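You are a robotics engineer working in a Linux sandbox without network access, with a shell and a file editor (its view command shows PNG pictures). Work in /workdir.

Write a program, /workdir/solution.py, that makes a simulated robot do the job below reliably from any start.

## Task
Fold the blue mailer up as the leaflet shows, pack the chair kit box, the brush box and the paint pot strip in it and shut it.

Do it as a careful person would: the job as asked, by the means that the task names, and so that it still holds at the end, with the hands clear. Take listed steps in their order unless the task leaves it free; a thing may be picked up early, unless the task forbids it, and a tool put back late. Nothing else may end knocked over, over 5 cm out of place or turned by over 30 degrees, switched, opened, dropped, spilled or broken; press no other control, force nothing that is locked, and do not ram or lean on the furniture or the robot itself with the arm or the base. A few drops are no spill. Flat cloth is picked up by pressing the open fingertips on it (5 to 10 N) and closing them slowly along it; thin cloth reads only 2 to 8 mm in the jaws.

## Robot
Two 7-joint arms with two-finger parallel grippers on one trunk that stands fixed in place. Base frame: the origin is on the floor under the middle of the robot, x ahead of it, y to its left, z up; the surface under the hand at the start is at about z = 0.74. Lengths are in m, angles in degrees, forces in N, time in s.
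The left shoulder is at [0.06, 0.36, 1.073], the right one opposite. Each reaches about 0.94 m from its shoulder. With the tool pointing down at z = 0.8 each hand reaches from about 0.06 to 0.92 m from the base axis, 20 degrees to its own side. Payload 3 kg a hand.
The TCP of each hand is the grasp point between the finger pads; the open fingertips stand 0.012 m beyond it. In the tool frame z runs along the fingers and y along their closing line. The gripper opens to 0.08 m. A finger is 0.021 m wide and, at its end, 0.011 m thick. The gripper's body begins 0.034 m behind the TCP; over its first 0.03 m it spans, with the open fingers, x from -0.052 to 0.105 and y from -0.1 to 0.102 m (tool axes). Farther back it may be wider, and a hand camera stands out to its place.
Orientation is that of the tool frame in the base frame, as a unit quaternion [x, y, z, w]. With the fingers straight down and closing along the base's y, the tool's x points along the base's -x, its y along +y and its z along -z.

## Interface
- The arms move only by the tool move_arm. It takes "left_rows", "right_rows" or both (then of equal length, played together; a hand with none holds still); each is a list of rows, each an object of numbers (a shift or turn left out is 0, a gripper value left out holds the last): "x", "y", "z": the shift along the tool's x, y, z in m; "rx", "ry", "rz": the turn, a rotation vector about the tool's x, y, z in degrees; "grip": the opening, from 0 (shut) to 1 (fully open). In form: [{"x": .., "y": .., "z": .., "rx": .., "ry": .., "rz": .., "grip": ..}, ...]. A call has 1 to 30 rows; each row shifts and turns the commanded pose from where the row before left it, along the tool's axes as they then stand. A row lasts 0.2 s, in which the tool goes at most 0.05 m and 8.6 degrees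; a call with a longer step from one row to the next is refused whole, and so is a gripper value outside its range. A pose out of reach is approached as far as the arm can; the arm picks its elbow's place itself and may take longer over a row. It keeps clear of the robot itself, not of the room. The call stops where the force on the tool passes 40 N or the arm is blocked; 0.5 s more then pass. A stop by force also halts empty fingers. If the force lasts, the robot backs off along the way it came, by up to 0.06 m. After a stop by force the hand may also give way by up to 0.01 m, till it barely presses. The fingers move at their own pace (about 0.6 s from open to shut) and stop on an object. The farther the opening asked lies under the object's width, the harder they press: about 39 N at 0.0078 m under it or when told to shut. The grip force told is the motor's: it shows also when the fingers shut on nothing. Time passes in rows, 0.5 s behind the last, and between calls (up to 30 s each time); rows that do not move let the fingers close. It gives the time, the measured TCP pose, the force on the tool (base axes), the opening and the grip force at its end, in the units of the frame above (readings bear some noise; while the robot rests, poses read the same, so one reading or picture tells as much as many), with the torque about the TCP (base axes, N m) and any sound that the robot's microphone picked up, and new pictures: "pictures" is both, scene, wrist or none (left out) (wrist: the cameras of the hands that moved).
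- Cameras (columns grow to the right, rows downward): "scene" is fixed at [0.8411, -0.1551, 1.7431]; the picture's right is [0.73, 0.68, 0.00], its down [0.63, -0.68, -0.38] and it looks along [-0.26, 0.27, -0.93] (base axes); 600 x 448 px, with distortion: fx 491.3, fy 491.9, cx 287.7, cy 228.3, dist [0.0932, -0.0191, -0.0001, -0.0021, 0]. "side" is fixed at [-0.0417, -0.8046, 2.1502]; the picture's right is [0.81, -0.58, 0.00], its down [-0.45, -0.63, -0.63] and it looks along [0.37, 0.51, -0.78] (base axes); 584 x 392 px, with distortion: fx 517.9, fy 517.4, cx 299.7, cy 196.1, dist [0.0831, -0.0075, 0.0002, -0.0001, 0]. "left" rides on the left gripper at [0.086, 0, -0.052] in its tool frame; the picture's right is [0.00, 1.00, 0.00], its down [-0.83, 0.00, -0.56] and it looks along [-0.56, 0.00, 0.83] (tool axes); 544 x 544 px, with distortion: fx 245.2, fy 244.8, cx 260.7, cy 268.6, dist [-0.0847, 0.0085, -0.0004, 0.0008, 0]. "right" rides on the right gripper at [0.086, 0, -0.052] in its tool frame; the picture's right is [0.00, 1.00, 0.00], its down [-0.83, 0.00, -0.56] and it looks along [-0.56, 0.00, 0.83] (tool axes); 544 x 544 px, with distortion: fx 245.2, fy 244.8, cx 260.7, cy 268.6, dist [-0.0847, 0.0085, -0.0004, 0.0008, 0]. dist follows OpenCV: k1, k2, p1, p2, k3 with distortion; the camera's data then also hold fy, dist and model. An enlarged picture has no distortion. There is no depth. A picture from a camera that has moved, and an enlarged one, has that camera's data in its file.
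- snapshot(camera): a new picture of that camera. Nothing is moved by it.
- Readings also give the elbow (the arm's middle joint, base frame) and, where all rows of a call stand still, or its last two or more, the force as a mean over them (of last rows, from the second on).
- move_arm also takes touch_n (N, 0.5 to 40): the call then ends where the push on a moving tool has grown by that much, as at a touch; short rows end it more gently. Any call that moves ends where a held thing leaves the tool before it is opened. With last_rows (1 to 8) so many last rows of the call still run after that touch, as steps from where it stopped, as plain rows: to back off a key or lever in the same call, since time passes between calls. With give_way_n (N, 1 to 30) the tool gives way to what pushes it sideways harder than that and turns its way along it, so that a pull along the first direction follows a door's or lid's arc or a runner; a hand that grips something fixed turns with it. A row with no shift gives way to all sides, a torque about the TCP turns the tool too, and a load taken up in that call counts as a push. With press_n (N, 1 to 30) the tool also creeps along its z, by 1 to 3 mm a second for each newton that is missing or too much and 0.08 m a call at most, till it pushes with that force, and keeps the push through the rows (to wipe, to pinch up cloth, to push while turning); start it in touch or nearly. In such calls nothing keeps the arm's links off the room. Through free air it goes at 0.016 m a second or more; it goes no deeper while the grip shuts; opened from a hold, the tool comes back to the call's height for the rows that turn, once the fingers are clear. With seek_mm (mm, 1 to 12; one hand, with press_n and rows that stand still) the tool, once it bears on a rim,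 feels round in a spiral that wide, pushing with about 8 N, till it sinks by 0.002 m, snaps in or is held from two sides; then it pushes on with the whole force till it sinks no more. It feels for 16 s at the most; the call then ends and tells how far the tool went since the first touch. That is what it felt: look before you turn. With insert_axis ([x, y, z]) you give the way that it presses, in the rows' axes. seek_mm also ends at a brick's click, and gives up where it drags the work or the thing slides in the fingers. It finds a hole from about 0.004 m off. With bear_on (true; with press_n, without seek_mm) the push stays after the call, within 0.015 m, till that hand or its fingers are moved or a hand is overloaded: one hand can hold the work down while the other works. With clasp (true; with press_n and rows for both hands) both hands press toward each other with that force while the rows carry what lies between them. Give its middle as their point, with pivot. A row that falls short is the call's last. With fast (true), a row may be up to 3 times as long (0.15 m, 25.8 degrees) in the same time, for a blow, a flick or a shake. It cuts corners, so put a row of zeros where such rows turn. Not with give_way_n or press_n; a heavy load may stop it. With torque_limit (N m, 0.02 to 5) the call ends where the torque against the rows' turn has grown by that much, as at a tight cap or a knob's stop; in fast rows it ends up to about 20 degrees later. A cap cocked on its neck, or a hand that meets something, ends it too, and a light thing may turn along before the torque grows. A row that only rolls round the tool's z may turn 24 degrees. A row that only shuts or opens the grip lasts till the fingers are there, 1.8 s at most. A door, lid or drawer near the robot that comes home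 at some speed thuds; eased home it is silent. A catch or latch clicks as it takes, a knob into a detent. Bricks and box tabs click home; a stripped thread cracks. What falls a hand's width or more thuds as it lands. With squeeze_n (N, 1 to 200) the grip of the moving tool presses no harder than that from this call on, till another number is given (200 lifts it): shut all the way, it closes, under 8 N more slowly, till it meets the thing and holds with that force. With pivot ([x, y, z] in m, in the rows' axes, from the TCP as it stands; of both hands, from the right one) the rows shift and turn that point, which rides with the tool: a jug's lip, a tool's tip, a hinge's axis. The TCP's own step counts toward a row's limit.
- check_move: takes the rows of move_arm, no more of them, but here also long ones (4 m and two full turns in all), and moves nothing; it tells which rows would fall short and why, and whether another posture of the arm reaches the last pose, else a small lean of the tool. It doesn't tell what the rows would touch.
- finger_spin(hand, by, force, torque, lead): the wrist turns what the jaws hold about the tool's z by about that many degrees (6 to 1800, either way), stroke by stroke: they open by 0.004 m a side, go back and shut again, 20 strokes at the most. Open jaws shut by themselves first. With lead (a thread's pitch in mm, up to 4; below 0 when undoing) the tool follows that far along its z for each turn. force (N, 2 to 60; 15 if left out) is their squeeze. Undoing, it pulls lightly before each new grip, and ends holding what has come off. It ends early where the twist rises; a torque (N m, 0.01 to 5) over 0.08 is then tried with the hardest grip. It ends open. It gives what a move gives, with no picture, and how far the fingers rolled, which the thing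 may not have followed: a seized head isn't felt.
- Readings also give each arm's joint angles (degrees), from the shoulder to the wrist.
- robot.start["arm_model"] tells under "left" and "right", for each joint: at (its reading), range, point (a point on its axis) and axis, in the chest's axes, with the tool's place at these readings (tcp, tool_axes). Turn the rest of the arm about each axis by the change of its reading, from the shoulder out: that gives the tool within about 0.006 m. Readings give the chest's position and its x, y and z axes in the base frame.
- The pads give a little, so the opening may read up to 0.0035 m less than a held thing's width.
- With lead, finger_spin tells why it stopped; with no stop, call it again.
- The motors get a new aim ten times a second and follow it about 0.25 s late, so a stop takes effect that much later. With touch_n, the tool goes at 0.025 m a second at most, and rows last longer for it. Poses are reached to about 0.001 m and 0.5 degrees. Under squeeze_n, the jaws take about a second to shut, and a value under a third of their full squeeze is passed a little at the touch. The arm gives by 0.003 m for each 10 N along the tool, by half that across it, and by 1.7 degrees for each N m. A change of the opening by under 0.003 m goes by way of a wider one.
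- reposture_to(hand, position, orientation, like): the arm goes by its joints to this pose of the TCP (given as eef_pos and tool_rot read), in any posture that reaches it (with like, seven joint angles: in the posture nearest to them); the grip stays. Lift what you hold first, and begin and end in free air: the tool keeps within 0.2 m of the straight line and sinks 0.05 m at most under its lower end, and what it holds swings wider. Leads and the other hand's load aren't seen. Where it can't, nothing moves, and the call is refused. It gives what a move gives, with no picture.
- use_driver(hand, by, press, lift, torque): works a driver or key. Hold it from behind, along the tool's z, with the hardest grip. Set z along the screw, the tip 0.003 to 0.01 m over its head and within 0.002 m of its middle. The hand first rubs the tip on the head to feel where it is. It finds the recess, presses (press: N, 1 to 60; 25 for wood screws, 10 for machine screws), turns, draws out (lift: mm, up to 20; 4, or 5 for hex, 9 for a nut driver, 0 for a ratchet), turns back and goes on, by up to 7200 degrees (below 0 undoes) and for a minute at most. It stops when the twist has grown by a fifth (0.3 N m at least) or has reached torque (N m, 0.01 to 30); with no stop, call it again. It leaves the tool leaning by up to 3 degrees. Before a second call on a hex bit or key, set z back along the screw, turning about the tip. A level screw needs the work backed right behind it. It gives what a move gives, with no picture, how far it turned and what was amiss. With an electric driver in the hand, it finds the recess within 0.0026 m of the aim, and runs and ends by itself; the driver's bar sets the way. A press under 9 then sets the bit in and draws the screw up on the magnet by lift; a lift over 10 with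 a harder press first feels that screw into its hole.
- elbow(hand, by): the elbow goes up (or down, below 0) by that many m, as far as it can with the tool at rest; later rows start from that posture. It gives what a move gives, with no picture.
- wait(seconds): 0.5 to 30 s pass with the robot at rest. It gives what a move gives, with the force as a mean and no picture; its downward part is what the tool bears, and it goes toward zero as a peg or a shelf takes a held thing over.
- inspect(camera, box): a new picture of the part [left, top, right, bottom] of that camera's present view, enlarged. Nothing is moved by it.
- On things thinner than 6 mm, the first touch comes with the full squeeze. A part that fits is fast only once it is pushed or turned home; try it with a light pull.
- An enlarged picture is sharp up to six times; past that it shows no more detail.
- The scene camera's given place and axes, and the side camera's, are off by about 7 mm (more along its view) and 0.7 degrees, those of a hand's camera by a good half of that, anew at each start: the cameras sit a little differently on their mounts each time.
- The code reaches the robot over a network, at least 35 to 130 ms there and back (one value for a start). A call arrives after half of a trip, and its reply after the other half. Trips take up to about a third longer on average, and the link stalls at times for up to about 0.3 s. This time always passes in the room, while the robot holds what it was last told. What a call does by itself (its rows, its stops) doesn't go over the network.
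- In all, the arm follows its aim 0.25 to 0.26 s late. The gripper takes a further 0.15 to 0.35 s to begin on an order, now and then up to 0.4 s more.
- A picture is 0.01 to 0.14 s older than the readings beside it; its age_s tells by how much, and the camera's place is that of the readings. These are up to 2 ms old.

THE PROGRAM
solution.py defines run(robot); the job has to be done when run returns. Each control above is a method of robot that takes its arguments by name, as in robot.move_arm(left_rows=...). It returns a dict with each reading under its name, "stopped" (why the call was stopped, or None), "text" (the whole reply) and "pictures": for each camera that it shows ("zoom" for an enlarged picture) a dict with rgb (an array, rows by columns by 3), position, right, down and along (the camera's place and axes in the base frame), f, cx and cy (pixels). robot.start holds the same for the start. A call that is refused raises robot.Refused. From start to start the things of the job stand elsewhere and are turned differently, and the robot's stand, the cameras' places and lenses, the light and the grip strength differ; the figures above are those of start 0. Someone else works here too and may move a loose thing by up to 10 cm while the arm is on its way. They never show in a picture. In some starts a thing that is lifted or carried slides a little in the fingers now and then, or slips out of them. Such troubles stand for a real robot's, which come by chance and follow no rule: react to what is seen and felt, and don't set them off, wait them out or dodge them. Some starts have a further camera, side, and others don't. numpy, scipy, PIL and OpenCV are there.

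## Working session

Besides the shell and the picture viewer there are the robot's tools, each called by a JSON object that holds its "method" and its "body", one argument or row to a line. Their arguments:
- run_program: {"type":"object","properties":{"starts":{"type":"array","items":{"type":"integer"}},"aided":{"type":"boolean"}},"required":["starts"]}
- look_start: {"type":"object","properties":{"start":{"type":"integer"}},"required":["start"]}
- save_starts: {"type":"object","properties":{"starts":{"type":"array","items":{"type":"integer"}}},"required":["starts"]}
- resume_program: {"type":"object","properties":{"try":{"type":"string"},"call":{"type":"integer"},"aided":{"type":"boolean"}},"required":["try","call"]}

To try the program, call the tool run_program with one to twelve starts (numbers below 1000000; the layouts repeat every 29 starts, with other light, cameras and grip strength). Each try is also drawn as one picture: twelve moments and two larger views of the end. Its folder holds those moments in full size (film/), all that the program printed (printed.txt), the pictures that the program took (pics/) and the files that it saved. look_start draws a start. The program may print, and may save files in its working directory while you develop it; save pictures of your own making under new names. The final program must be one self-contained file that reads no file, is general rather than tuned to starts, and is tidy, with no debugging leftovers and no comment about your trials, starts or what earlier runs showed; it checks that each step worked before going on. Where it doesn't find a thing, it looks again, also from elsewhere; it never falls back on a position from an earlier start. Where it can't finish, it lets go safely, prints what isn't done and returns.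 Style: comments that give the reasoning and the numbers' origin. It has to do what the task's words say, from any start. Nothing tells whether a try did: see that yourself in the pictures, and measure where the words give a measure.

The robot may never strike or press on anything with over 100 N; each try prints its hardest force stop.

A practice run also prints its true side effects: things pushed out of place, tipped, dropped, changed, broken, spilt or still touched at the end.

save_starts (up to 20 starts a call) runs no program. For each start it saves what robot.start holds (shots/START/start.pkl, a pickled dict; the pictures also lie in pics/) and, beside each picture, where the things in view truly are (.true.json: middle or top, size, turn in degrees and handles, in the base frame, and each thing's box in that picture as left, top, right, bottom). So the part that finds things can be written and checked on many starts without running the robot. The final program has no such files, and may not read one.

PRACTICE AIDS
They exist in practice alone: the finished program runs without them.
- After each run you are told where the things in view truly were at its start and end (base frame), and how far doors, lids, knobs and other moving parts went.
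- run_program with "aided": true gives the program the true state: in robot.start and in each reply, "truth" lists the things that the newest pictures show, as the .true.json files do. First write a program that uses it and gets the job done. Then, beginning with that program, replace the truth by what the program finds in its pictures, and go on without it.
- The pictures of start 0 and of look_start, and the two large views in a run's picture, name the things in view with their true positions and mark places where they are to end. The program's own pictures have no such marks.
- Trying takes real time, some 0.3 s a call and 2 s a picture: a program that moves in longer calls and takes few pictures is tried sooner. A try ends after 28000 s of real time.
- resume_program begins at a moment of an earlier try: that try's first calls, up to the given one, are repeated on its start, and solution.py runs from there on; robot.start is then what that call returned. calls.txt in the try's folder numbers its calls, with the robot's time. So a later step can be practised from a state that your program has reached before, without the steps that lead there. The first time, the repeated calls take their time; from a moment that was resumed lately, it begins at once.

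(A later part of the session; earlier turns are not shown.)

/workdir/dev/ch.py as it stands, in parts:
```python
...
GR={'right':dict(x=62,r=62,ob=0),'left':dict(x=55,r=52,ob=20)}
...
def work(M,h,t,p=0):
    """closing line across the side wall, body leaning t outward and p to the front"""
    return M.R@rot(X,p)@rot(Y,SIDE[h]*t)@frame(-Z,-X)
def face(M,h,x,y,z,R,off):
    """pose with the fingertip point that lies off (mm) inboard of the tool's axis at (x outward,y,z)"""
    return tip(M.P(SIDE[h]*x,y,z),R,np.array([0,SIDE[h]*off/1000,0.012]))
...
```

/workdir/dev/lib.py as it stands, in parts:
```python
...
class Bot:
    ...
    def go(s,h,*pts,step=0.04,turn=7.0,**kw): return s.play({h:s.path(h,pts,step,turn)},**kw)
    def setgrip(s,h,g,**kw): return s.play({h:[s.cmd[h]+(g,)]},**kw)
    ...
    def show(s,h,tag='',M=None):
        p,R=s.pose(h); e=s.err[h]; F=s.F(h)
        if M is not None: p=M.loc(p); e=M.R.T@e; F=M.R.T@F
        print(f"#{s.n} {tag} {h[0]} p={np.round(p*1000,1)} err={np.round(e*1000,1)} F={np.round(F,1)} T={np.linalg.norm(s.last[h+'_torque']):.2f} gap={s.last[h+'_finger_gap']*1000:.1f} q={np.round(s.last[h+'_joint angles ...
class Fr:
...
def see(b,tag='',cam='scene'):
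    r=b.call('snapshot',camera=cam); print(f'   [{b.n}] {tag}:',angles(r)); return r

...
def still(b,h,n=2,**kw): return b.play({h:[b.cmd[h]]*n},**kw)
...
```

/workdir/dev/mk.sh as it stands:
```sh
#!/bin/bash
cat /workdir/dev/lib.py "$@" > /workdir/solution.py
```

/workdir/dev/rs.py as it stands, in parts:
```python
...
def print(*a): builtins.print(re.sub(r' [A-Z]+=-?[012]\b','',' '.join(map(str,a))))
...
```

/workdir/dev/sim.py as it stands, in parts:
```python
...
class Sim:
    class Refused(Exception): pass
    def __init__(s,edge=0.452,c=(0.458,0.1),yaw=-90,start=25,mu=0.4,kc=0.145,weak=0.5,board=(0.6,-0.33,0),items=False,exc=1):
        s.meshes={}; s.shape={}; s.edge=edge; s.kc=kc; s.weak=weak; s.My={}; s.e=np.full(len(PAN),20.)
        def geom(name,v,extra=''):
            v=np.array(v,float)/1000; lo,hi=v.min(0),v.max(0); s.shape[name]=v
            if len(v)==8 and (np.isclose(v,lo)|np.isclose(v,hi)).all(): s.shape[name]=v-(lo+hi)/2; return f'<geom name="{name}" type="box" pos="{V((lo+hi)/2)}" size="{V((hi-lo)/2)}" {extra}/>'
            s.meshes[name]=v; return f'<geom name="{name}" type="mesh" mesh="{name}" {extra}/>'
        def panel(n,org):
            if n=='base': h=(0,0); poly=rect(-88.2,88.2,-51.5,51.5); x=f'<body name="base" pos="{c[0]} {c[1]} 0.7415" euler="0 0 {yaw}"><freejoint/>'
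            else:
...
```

```bash
cd /workdir
sed -i 's/weak=0.5/weak=0.85/' dev/sim.py; cat > dev/e15.py <<'E'
def run(robot):
    b=Bot(robot); E=0.452
    def st(tag): see(b,tag,'side')
    GR['right'].update(r=59.8,ob=30); M=Fr([0.538,0.069,0.74],-90); h='left'
    def at(x,z,t,g): return face(M,h,x,-3,z,work(M,h,t),-g/2)+(g/80,)
    b.go(h,at(90,38,7,30),step=0.003,turn=2); b.go(h,at(90,32,2,20),step=0.003,turn=2); st('a')
    b.go(h,at(91,30,0,14),step=0.003,turn=2); b.show(h,'',M); st('b')
    for N in (5,12,20):
        still(b,h,8,press_n=N); b.show(h,'',M); st(N)
    b.setgrip(h,0.125); b.show(h,'',M); st('10')
    b.setgrip(h,0); b.show(h,'',M); st('0')
    b.setgrip(h,0.35); b.go(h,at(99,110,0,28)); st('rolled')
    print(b.last['text'])
E
dev/mk.sh dev/ch.py dev/e15.py; sed -n 106,110p runs/034*/calls.txt
```

```text
106 198.5 s move_arm
107 200.4 s move_arm
108 200.4 s snapshot
109 201.8 s move_arm
110 203.2 s move_arm
```

{"method": "resume_program", "body": {
  "try": "034_start25",
  "call": 108,
  "aided": true
}}

```text
start 25: the program ran to its end; ended at 217 s after 18 calls; force stops 0; side effects: mailer front is still touched; picture: runs/035_start25/film.png
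truly, at the start (base frame, m): blue mailer middle [0.596, 0.073, 0.741], turned -99.0 degrees; chair kit box middle [0.525, -0.408, 0.76], turned -6.0 degrees; blue mailer inside top [0.6, 0.073, 0.743], turned -99.0 degrees; brush box middle [0.534, -0.324, 0.76], turned -6.0 degrees; paint pot strip middle [0.542, -0.249, 0.76], turned -6.0 degrees; blue mailer left back ear middle [0.694, 0.167, 0.741], turned to 0.0 degrees (shut 90.0, open 0.0); blue mailer left outer wall middle [0.614, 0.194, 0.741], turned to -0.0 degrees (shut 90.0, open 0.0); blue mailer back wall middle [0.68, 0.061, 0.741], turned to -0.0 degrees (shut 90.0, open 0.0); blue mailer left wall top middle [0.619, 0.231, 0.741], turned to -0.0 degrees (shut 90.0, open 0.0); blue mailer left front ear middle [0.529, 0.192, 0.741], turned to -0.0 degrees (shut 90.0, open 0.0); blue mailer left inner wall middle [0.625, 0.266, 0.741], turned to -0.0 degrees (shut 90.0, open 0.0); blue mailer left lid wing middle [0.777, 0.149, 0.741], turned to 0.0 degrees (shut 90.0, open 0.0); blue mailer front wall middle [0.512, 0.086, 0.741], turned to 0.0 degrees (shut 90.0, open 0.0); blue mailer lid middle [0.762, 0.048, 0.741], turned to -0.0 degrees (shut 90.0, open 0.0); blue mailer right back ear middle [0.662, -0.045, 0.741], turned to 0.0 degrees (shut 90.0, open 0.0); blue mailer right outer wall middle [0.578, -0.047, 0.741], turned to -0.0 degrees (shut 90.0, open 0.0)
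truly, at the end (base frame, m): blue mailer middle [0.538, 0.068, 0.743], turned -90.0 degrees; chair kit box middle [0.525, -0.408, 0.76], turned -6.0 degrees; blue mailer inside top [0.542, 0.068, 0.745], turned -90.0 degrees; brush box middle [0.534, -0.324, 0.76], turned -6.0 degrees; paint pot strip middle [0.542, -0.249, 0.76], turned -6.0 degrees; blue mailer left wall top middle [0.539, 0.154, 0.811], turned to 69.4 degrees (shut 90.0, open 0.0); blue mailer right front ear middle [0.487, -0.039, 0.777], turned to 0.1 degrees (shut 90.0, open 0.0); blue mailer front wall middle [0.487, 0.068, 0.777], turned to 89.7 degrees (shut 90.0, open 0.0); blue mailer left inner wall middle [0.539, 0.15, 0.779], turned to 109.2 degrees (shut 90.0, open 0.0); blue mailer left outer wall middle [0.539, 0.157, 0.776], turned to 89.9 degrees (shut 90.0, open 0.0); blue mailer left front ear middle [0.51, 0.153, 0.775], turned to 89.5 degrees (shut 90.0, open 0.0); blue mailer left back ear middle [0.586, 0.153, 0.781], turned to 89.4 degrees (shut 90.0, open 0.0); blue mailer right outer wall middle [0.538, -0.054, 0.745], turned to 0.3 degrees (shut 90.0, open 0.0); blue mailer right wall top middle [0.538, -0.091, 0.745], turned to 0.9 degrees (shut 90.0, open 0.0); blue mailer right back ear middle [0.606, -0.039, 0.771], turned to 0.4 degrees (shut 90.0, open 0.0); blue mailer back wall middle [0.607, 0.068, 0.771], turned to 60.4 degrees (shut 90.0, open 0.0)
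truly, parts that move: blue mailer left back ear turns from 90 (shut) to 0 (open) degrees: 0 at the start, 0 to 94.1 on the way, 89.4 at the end; blue mailer left outer wall turns from 90 (shut) to 0 (open) degrees: -0 at the start, -1.7 to 92.4 on the way, 89.9 at the end; blue mailer back wall turns from 90 (shut) to 0 (open) degrees: -0 at the start, -0 to 60.4 on the way, 60.4 at the end; blue mailer left wall top turns from 90 (shut) to 0 (open) degrees: -0 at the start, -0 to 80.6 on the way, 69.4 at the end; blue mailer left front ear turns from 90 (shut) to 0 (open) degrees: -0 at the start, -0 to 102.2 on the way, 89.5 at the end; blue mailer left inner wall turns from 90 (shut) to 0 (open) degrees: -0 at the start, -0 to 110 on the way, 109.2 at the end; blue mailer left lid wing turns from 90 (shut) to 0 (open) degrees: 0 at the start, 0 to 0 on the way, 0 at the end; blue mailer front wall turns from 90 (shut) to 0 (open) degrees: 0 at the start, 0 to 90.2 on the way, 89.7 at the end
```

```bash
cd /workdir; dev/lg | head -24
```

```text
/workdir/runs/035_start25
   [3] a: BW=60 FW=90 LBE=89 LFE=89 LIW=87 LOW=89 LWT=80 RWT=1 | [0.538, 0.068, 0.743] yaw -90.0 tilt 1
#4  l p=[-82.7  -2.9  43.5] err=[1.3 0.1 1.5] F=[ 3.7 -0.3  4.2] T=0.20 gap=15.7 q=[45, 28, -19, 131, 24, 23, 6]
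   [5] b: BW=60 FW=89 LBE=90 LFE=89 LIW=94 LOW=89 LWT=77 RWT=1 | [0.538, 0.069, 0.743] yaw -90.0 tilt 1
#6  l p=[-82.8  -2.9  43.3] err=[1.2 0.1 1.3] F=[3.3 0.4 4.5] T=0.19 gap=15.6 q=[45, 28, -19, 131, 24, 23, 6]
   [7] 5: BW=60 FW=89 LBE=90 LFE=89 LIW=94 LOW=89 LWT=76 RWT=1 | [0.538, 0.069, 0.743] yaw -90.0 tilt 1
#8  l p=[-82.2  -2.7  37.7] err=[ 1.1  0.3 -4.3] F=[ 1.8 -1.1 10. ] T=0.18 gap=15.6 q=[45, 29, -18, 131, 24, 23, 6]
   [9] 12: BW=60 FW=90 LBE=90 LFE=90 LIW=98 LOW=90 LWT=74 RWT=1 | [0.538, 0.069, 0.742] yaw -90.0 tilt 1
#10  l p=[-82.1  -2.4  35.3] err=[0.4 0.1 0.6] F=[-0.  -2.5 21.8] T=0.25 gap=15.8 q=[45, 30, -18, 131, 25, 22, 6]
   [11] 20: BW=60 FW=90 LBE=90 LFE=90 LIW=98 LOW=90 LWT=74 RWT=1 | [0.538, 0.069, 0.742] yaw -90.0 tilt 1
#12  l p=[-82.5  -2.2  35.1] err=[-0.4 -0.2  6.3] F=[ 1.3 -2.4 17.1] T=0.28 gap=14.6 q=[44, 30, -18, 131, 25, 22, 6]
   [13] 10: BW=60 FW=90 LBE=90 LFE=90 LIW=101 LOW=90 LWT=72 RWT=1 | [0.538, 0.069, 0.743] yaw -90.0 tilt 1
#14  l p=[-84.4  -2.1  35. ] err=[-2.3 -0.1  6.2] F=[-3.4 -3.7 19. ] T=0.41 gap=9.6 q=[44, 30, -18, 131, 25, 22, 6]
   [15] 0: BW=60 FW=90 LBE=90 LFE=90 LIW=110 LOW=90 LWT=69 RWT=1 | [0.538, 0.068, 0.743] yaw -90.0 tilt 1
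   [18] rolled: BW=60 FW=90 LBE=89 LFE=90 LIW=109 LOW=90 LWT=69 RWT=1 | [0.538, 0.068, 0.743] yaw -90.0 tilt 1
time: 216.7
left_eef_pos: [0.5341, 0.1543, 0.8602]
left_tool_rot: [0.003, 1.0, 0.002, -0.002]
left_contact_force: [0.9, 0.1, -0.1]
left_torque: [0.02, 0.0, -0.02]
left_finger_gap: 0.0282
left_grasp_force: 0.0
left_joint angles: [50.4, 17.2, -25.8, 133.7, 13.9, 31.8, 13.3]
left_elbow: [0.1922, 0.2563, 1.3538]
```

```bash
cd /workdir; ls dev runs | head -100; cat dev/mk.sh; cat dev/lg
```

```text
dev:
ch.py
e1.py
e10.py
e11.py
e12.py
e13.py
e14.py
e15.py
e2.py
e3.py
e4.py
e5.py
e6.py
e7.py
e8.py
e9.py
layouts.py
lg
lib.py
mk.sh
ortho.py
rs.py
sim.py
t1.py

runs:
003_start25
004_start25
005_start25
006_start25
007_start25
008_start25
009_start25
010_start25
011_start25
012_start25
013_start25
014_start25
015_start25
016_start25
017_start25
018_start25
019_start25
020_start25
021_start25
022_start25
023_start25
024_start25
025_start25
026_start25
027_start25
028_start25
029_start25
030_start25
031_start25
032_start25
033_start25
034_start25
035_start25
#!/bin/bash
cat /workdir/dev/lib.py "$@" > /workdir/solution.py
#!/bin/bash
d=$(ls -d /workdir/runs/* | tail -${1:-1} | head -1); echo $d; sed -E 's/ [A-Z]+=-?[01]( |$)/ /g; s/ [A-Z]+=-?[01]( |$)/ /g' $d/log.txt | cut -c1-${2:-200}
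```

```bash
cd /workdir; cat dev/lib.py
```

```text
import numpy as np, cv2, json, pickle
from scipy.spatial.transform import Rotation as Rot
np.set_printoptions(precision=4, suppress=True, linewidth=160)
X,Y,Z=np.eye(3)
def rot(axis,deg):
    a=np.asarray(axis,float); return Rot.from_rotvec(a/np.linalg.norm(a)*np.radians(deg)).as_matrix()
def unit(v):
    v=np.asarray(v,float); return v/np.linalg.norm(v)
def frame(z,y):
    z=unit(z); y=np.asarray(y,float); y=unit(y-z*(y@z)); return np.column_stack([np.cross(y,z),y,z])
DOWN=frame(-Z,Y)
class Bot:
    def __init__(s,robot):
        s.r=robot; s.last=robot.start; s.n=0
        s.cmd={}; s.grip={}; s.err={'left':np.zeros(3),'right':np.zeros(3)}
        for h in('left','right'):
            s.sync(h); s.grip[h]=float(np.clip(s.last[h+'_finger_gap']/0.08,0,1))
    def pose(s,h): return np.array(s.last[h+'_eef_pos']),Rot.from_quat(s.last[h+'_tool_rot']).as_matrix()
    def sync(s,h):
        p,R=s.pose(h); F=s.F(h)*(np.linalg.norm(s.F(h))>2.5); s.cmd[h]=(p-R@((R.T@F)*(0.00015,0.00015,0.0003)),R)
    def F(s,h): return np.array(s.last[h+'_contact_force'])
    def line(s,a,b,step=0.04,turn=7.0,n=None):
        (p0,R0),(p1,R1)=a,b
        w=Rot.from_matrix(R0.T@R1).as_rotvec()
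        if n is None: n=max(1,int(np.ceil(max(np.linalg.norm(p1-p0)/step,np.degrees(np.linalg.norm(w))/turn))))
        return [(p0+(p1-p0)*k/n,R0@Rot.from_rotvec(w*k/n).as_matrix()) for k in range(1,n+1)]
    def rows(s,h,poses):
        p,R=s.cmd[h]; out=[]
        for q in poses:
            d=R.T@(q[0]-p); w=np.degrees(Rot.from_matrix(R.T@q[1]).as_rotvec())
            row=dict(x=float(d[0]),y=float(d[1]),z=float(d[2]),rx=float(w[0]),ry=float(w[1]),rz=float(w[2]))
            if len(q)>2 and q[2] is not None: row['grip']=float(q[2])
            out.append(row); p,R=q[0],q[1]
        return out
    def play(s,paths,**kw):
        n=max(len(v) for v in paths.values())
        paths={h:list(v)+[v[-1][:2]]*(n-len(v)) for h,v in paths.items()}
        pics=kw.pop('pictures',None)
        for i in range(0,n,30):
            a={h+'_rows':s.rows(h,v[i:i+30]) for h,v in paths.items()}
            if pics and i+30>=n: a['pictures']=pics
            s.last=s.r.move_arm(**a,**kw); s.n+=1
            note=extra(s.last)
            for h,v in paths.items():
                s.cmd[h]=v[i:i+30][-1][:2]; s.err[h]=s.pose(h)[0]-s.cmd[h][0]
                if s.last['stopped'] or 'out of reach' in note or 'press_n' in kw or np.linalg.norm(s.F(h))<2.5: s.sync(h)
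            if note: print('  ',note[:150])
            if s.last['stopped']:
                if 'passed its limit' in s.last['stopped'] or 'left the tool' in s.last['stopped']: raise RuntimeError('force stop')
                return s.last
        return s.last
    def path(s,h,pts,step=0.04,turn=7.0):
        a=s.cmd[h]; out=[]
        for b in pts:
            b2=(np.array(b[0],float),b[1]); seg=s.line(a,b2,step,turn)
            if len(b)>2: seg[0]=seg[0]+(b[2],)
            out+=seg; a=b2
        return out
    def go(s,h,*pts,step=0.04,turn=7.0,**kw): return s.play({h:s.path(h,pts,step,turn)},**kw)
    def setgrip(s,h,g,**kw): return s.play({h:[s.cmd[h]+(g,)]},**kw)
    def call(s,name,**kw):
        r=getattr(s.r,name)(**kw); s.n+=1
        if 'left_eef_pos' in r: s.last=r
        return r
    def show(s,h,tag='',M=None):
        p,R=s.pose(h); e=s.err[h]; F=s.F(h)
        if M is not None: p=M.loc(p); e=M.R.T@e; F=M.R.T@F
        print(f"#{s.n} {tag} {h[0]} p={np.round(p*1000,1)} err={np.round(e*1000,1)} F={np.round(F,1)} T={np.linalg.norm(s.last[h+'_torque']):.2f} gap={s.last[h+'_finger_gap']*1000:.1f} q={np.round(s.last[h+'_joint angles']).astype(int).tolist()}")
class Fr:
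    def __init__(s,c,yaw): s.c=np.array(c,float); s.yaw=yaw; s.R=rot(Z,yaw)
    def P(s,x,y,z): return s.c+s.R@np.array([x,y,z])/1000.
    def loc(s,p): return s.R.T@(np.array(p)-s.c)
    def T(s,z,y): return s.R@frame(z,y)
def things(r):
    t=r.get('truth',[])
    if isinstance(t,dict): t=t.get('things',t)
    return {x['name']:x for x in t}
def angles(r):
    t=things(r)
    o=' '.join(''.join(w[0] for w in n.split()[2:]).upper()+f"={x['now']:.0f}" for n,x in sorted(t.items()) if 'now' in x)
    if 'blue mailer' in t: m=t['blue mailer']; o+=f" | {m['centre']} yaw {m['yaw']} tilt {m['tilt']}"
    return o
def mailer(r):
    m=things(r)['blue mailer']; return Fr([m['centre'][0],m['centre'][1],0.74],m['yaw'])
def project(pic,P):
    P=np.asarray(P,float)-pic['position']; z=P@pic['along']; x=P@pic['right']/z; y=P@pic['down']/z
    if 'dist' in pic:
        k1,k2,p1,p2,k3=pic['dist']; r2=x*x+y*y; k=1+r2*(k1+r2*(k2+r2*k3))
        x,y=x*k+2*p1*x*y+p2*(r2+2*x*x),y*k+p1*(r2+2*y*y)+2*p2*x*y
    return np.stack([pic['cx']+pic['f']*x,pic['cy']+pic.get('fy',pic['f'])*y],-1)
CAM=np.array([0.086,0,-0.052]); CAM_ALONG=unit([-0.563,0,0.8264])
def cam_pose(eye,target,right):
    """tool pose that puts the hand camera at eye, looking at target"""
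    a=unit(np.array(target)-eye); R=frame(a,right)@frame(CAM_ALONG,Y).T
    return np.array(eye)-R@CAM,R

TIP=np.array([0,0,0.012])
def tip(p,R,off=TIP): return (np.array(p)-R@off,R)
def see(b,tag='',cam='scene'):
    r=b.call('snapshot',camera=cam); print(f'   [{b.n}] {tag}:',angles(r)); return r

def extra(r):
    return ' | '.join(l for l in r['text'].split('\n') if not l.startswith(('time','left_','right_','chest','left joints allow','right joints allow','stops so far')))
def lean(M,az,t):
    """tool frame whose body leans by t degrees toward azimuth az (mailer frame), camera on the upper side"""
    d=np.array([np.cos(np.radians(az)),np.sin(np.radians(az)),0]); t=np.radians(t)
    z=-Z*np.cos(t)-d*np.sin(t); x=-d*np.cos(t)+Z*np.sin(t)
    return M.R@np.column_stack([x,np.cross(z,x),z])
_LOG=open('log.txt','w') if __name__ not in('lib','__main__') else None
if _LOG:
    _print=print
    def print(*a): _print(*a,file=_LOG,flush=True)
def still(b,h,n=2,**kw): return b.play({h:[b.cmd[h]]*n},**kw)
def bear(b,h,n=15,rows=8):
    R=b.cmd[h][1]
    still(b,h,4,press_n=6,insert_axis=[float(v) for v in R.T@(-Z)])
    r=b.play({h:[b.cmd[h]]*rows},press_n=n,bear_on=True,insert_axis=[float(v) for v in R.T@(-Z)]); b.sync(h); return r

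def ang(r,n): return things(r).get('blue mailer '+n,{'now':np.nan})['now']
def drag_to(b,h,c,yaw,n=6,N=5,gain=1.9):
    for k in range(n):
        M=mailer(see(b,'drag'))
        d=np.array(c)-M.c[:2]; da=(yaw-M.yaw+180)%360-180
        if np.linalg.norm(d)<0.005 and abs(da)<4: return M
        R0=M.R@frame(-Z,-Y); R1=rot(Z,da*gain)@R0
        d=d*gain; d*=min(1,0.08/np.linalg.norm(d)); s=M.P(0,0,7)
        b.go(h,tip(s+0.04*Z,R0)+(1,)); b.go(h,tip(s,R0),step=0.02); still(b,h,6,press_n=N); b.sync(h); b.show(h,'down',M)
        p=b.cmd[h][0]; q=p+np.append(d,0)
        b.go(h,(q,R1),step=0.008,turn=3,press_n=N); b.sync(h); b.show(h,'dragged',M); q=b.cmd[h][0]; b.go(h,(q+0.03*Z,R1),(q+(0.03,-0.15,0.08),R1))
    return mailer(see(b))
```

```bash
cd /workdir; cat dev/ch.py; echo -------; cat dev/e15.py
```

```text
OTHER={'left':'right','right':'left'}; SIDE={'left':-1,'right':1}
def cs(a): return np.cos(np.radians(a)),np.sin(np.radians(a))
GR={'right':dict(x=62,r=62,ob=0),'left':dict(x=55,r=52,ob=20)}
def hold(M,h,a,hy=-51.5,hz=1.5,wall=None,back=0):
    """pinch on the front wall; hinge at (hy,hz), tool plane at angle a, wall at angle wall"""
    s=SIDE[h]; c,n=cs(a if wall is None else wall); g=GR[h]
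    R=M.R@rot(X,90-a)@rot(Y,s*g['ob'])@frame(-Z,-Y*s)
    return (M.P(s*g['x'],hy-g['r']*c,hz+g['r']*n)-back/1000*R[:,2],R)
def park(b,h):
    b.go(h,((0.45,-0.42*SIDE[h],1.05),DOWN))
def low(p,R):
    """pose whose lowest fingertip corner is at the height of p"""
    return tip(np.array(p)+Z*(0.0105*abs(R[2,0])+0.011*abs(R[2,1])),R)
def down(b,h): return [float(v) for v in b.cmd[h][1].T@-Z]
def pin(b,h,M,x,y,az,t,N):
    R=lean(M,az,t); b.go(h,low(M.P(x,y,110),R)+(0,),low(M.P(x,y,25),R)); b.go(h,low(M.P(x,y,8),R),step=0.01)
    still(b,h,4,press_n=6,insert_axis=down(b,h)); still(b,h,5,press_n=N,insert_axis=down(b,h),bear_on=True)
    for k in range(2):
        F=b.F(h)*(1,1,0)
        if np.linalg.norm(F)<2: break
        p,R=b.cmd[h]; b.play({h:[(p+F/3500,R)]*3},press_n=N,insert_axis=down(b,h),bear_on=True)
    b.sync(h); b.show(h,'pin',M)
def unpin(b,h):
    p,R=b.cmd[h]; b.go(h,(p+0.02*Z,R),(p+np.array([0.02,-0.08*SIDE[h],0.14]),R))
def seat(b,M,h,N=5,a=90):
    still(b,h,10,press_n=N,insert_axis=down(b,h)); b.sync(h); b.show(h,'seat',M)
    GR[h]['r']=(M.loc(b.pose(h)[0])[2]*1000-1.5)/cs(a)[1]
A0=55
def fork(b,M,st):
    h='right'; pin(b,'left',M,-25,100,160,28,25)
    p,R=hold(M,h,35,wall=-8)
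    b.go(h,(p+np.array([-0.04,0,0.1]),R,0.9),(p+np.array([-0.04,0,0.0]),R),step=0.03); b.go(h,(p,R),hold(M,h,35,wall=20),step=0.01)
    b.play({h:[(q[0],q[1],0.9-0.81*k/11) for k,q in enumerate(b.line(b.cmd[h],hold(M,h,40),n=12))]}); b.setgrip(h,0); b.show(h,'pinch',M); st('pinch')
    b.play({h:[hold(M,h,40+(A0-40)*f/52,51.5-(103+f/20)*cs(f)[0],1.5+(103+f/20)*cs(f)[1]) for f in np.linspace(4,52,13)]}); b.show(h,'page',M); st('page')
    b.play({h:[hold(M,h,A0,51.5-104*cs(f)[0],1.5+104*cs(f)[1]) for f in np.linspace(48,26,5)]})
    unpin(b,'left'); st('unpinned')
def backwall(b,M,E,st,BE=92,PH=56):
    h='right'
    N=Fr([E-0.010-0.1186,max(0.02,M.c[1]-0.06),0.74],-90)
    def link(t):
        be,ph=BE*t,26+(PH-26)*t
        return hold(N,h,A0,118.6-67.1*cs(be)[0]-103*cs(ph)[0],1.5-67.1*cs(be)[1]+103*cs(ph)[1])
    b.go(h,link(0),step=0.02); st('out')
    pin(b,'left',N,-20,195,135,20,25); st('pinned')
    for t0,t1 in((0.05,0.35),(0.4,0.7),(0.73,0.85),(0.88,1)):
        b.play({h:[link(t) for t in np.linspace(t0,t1,6)]}); b.show(h,'link',N); b.show('left','',N); st(f'fold {t1}')
    b.play({h:[link(t) for t in np.linspace(0.95,0.55,6)]}); st('back')
    unpin(b,'left'); park(b,'left'); st('free')
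    B=Fr([E+0.085,M.c[1],0.74],-90)
    p,R=b.cmd[h]; b.go(h,(p+0.075*Z,R),hold(B,h,A0,hz=110),step=0.03); st('over')
    b.go(h,hold(B,h,90,hz=5),step=0.01); seat(b,B,h); st('down')
    return B
def pivot(b,M,h,ob):
    """turn the hand about its closing line within the pinch"""
    GR[h]['ob']=ob; b.go(h,hold(M,h,90,hz=0.5),turn=4); b.show(h,'pivot',M)
def work(M,h,t,p=0):
    """closing line across the side wall, body leaning t outward and p to the front"""
    return M.R@rot(X,p)@rot(Y,SIDE[h]*t)@frame(-Z,-X)
def face(M,h,x,y,z,R,off):
    """pose with the fingertip point that lies off (mm) inboard of the tool's axis at (x outward,y,z)"""
    return tip(M.P(SIDE[h]*x,y,z),R,np.array([0,SIDE[h]*off/1000,0.012]))
def ear(b,M,h,e,st,lam=0,top=170,z=38,rho=30,t=22,p=0):
    R=work(M,h,t,p); hy=51.5+z*np.tan(np.radians(lam))
    def at(a,up=0):
        c,s=cs(a); k=1.5+10.5*abs(c)
        return face(M,h,85+rho*c+k*s,e*(hy-rho*s+k*c),z+up,R,11)
    y=e*(hy+(36 if e>0 else 22))
    b.go(h,face(M,h,150,y,130,R,11)+(0,),face(M,h,150,y,z,R,11)); b.go(h,face(M,h,122,y,z,R,11),at(0),step=0.01)
    b.play({h:[at(a) for a in np.arange(10,top+1,10)]}); b.show(h,'ear',M); st('ear held')
    b.play({h:[at(a) for a in np.arange(top-10,60,-10)]}); b.go(h,at(70,50),step=0.02); st('ear')
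def tilt(M,h,f,a=90):
    """holder pose with the base tipped up about its back edge"""
    return hold(M,h,a,51.5-103*cs(f)[0],0.5+103*cs(f)[1])
def tipped(y,z,f):
    c,s=cs(f); return 51.5-(51.5-y)*c+z*s,(51.5-y)*s+z*c
def raise_side(b,M,h,st,dx=0,dz=0,F=32,t=48):
    o=OTHER[h]; R=lean(M,90-90*SIDE[h],t)
    def on(x,z,f=F,y=-32): return tip(M.P(SIDE[h]*(x+dx),*np.add(tipped(y,z,f),(0,dz))),R,np.array([0.0105,0,0.012]))
    p=on(250,-16); b.go(h,(p[0]+0.12*Z,p[1],0),p)
    b.play({o:[tilt(M,o,f) for f in np.linspace(3,F,8)]}); b.go(h,on(214,-16),step=0.012); st('under')
    def lift(a,f,r=104): return on(88+r*cs(a)[0],1.5+r*cs(a)[1],f,-32+a*0.2)
    b.go(h,on(205,5),lift(19,F),step=0.008); st('ramp')
    b.play({h:[lift(a,f) for a,f in zip(np.linspace(22,50,10),np.linspace(F*.9,0,10))],o:[tilt(M,o,f,90-(F-f)/4) for f in np.linspace(F*.9,0,10)]}); st('lowered')
    b.play({h:[lift(a,0) for a in np.linspace(57,97,7)]}); b.play({o:[hold(M,o,a,hz=0.5) for a in np.linspace(85,91,3)]}); st('upright')
    b.go(h,on(60,94,0,-12),on(50,80,0,-12),step=0.008); st('over')
    b.go(h,on(70,105,0,-12),on(130,112,0,-12),on(190,110,0,-12),on(210,150,0,-12),step=0.02); st('raised')
# outer pad's end: x outward, z; lean; gap
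ROLL=np.array([(200,85,40,56),(165,55,42,56),(135,32,45,56),(113,44,45,54),(100,50,45,54),(90,52,45,54),(90,52,35,50),(90,50,25,44),(90,45,15,38),(90,38,7,30),(90,35,2,20),(90,34,0,11)],float)
def roll(b,M,h,st,dx=0,dz=0):
    def at(x,z,t,g): return face(M,h,x+dx,-3,z+dz,work(M,h,t),-g/2)+(g/80,)
    b.go(h,at(200,140,40,56),at(*ROLL[0]))
    for k in range(len(ROLL)-1):
        b.play({h:[at(*(ROLL[k]+(ROLL[k+1]-ROLL[k])*u)) for u in np.linspace(0.25,1,4)]})
        if k in(1,4,6,8): st(f'down {k}')
    b.setgrip(h,0); b.show(h,'squeezed',M); st('squeezed')
    b.setgrip(h,0.35); b.go(h,at(99,110,0,28)); st('rolled')
-------
def run(robot):
    b=Bot(robot); E=0.452
    def st(tag): see(b,tag,'side')
    GR['right'].update(r=59.8,ob=30); M=Fr([0.538,0.069,0.74],-90); h='left'
    def at(x,z,t,g): return face(M,h,x,-3,z,work(M,h,t),-g/2)+(g/80,)
    b.go(h,at(90,38,7,30),step=0.003,turn=2); b.go(h,at(90,32,2,20),step=0.003,turn=2); st('a')
    b.go(h,at(91,30,0,14),step=0.003,turn=2); b.show(h,'',M); st('b')
    for N in (5,12,20):
        still(b,h,8,press_n=N); b.show(h,'',M); st(N)
    b.setgrip(h,0.125); b.show(h,'',M); st('10')
    b.setgrip(h,0); b.show(h,'',M); st('0')
    b.setgrip(h,0.35); b.go(h,at(99,110,0,28)); st('rolled')
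    print(b.last['text'])
```

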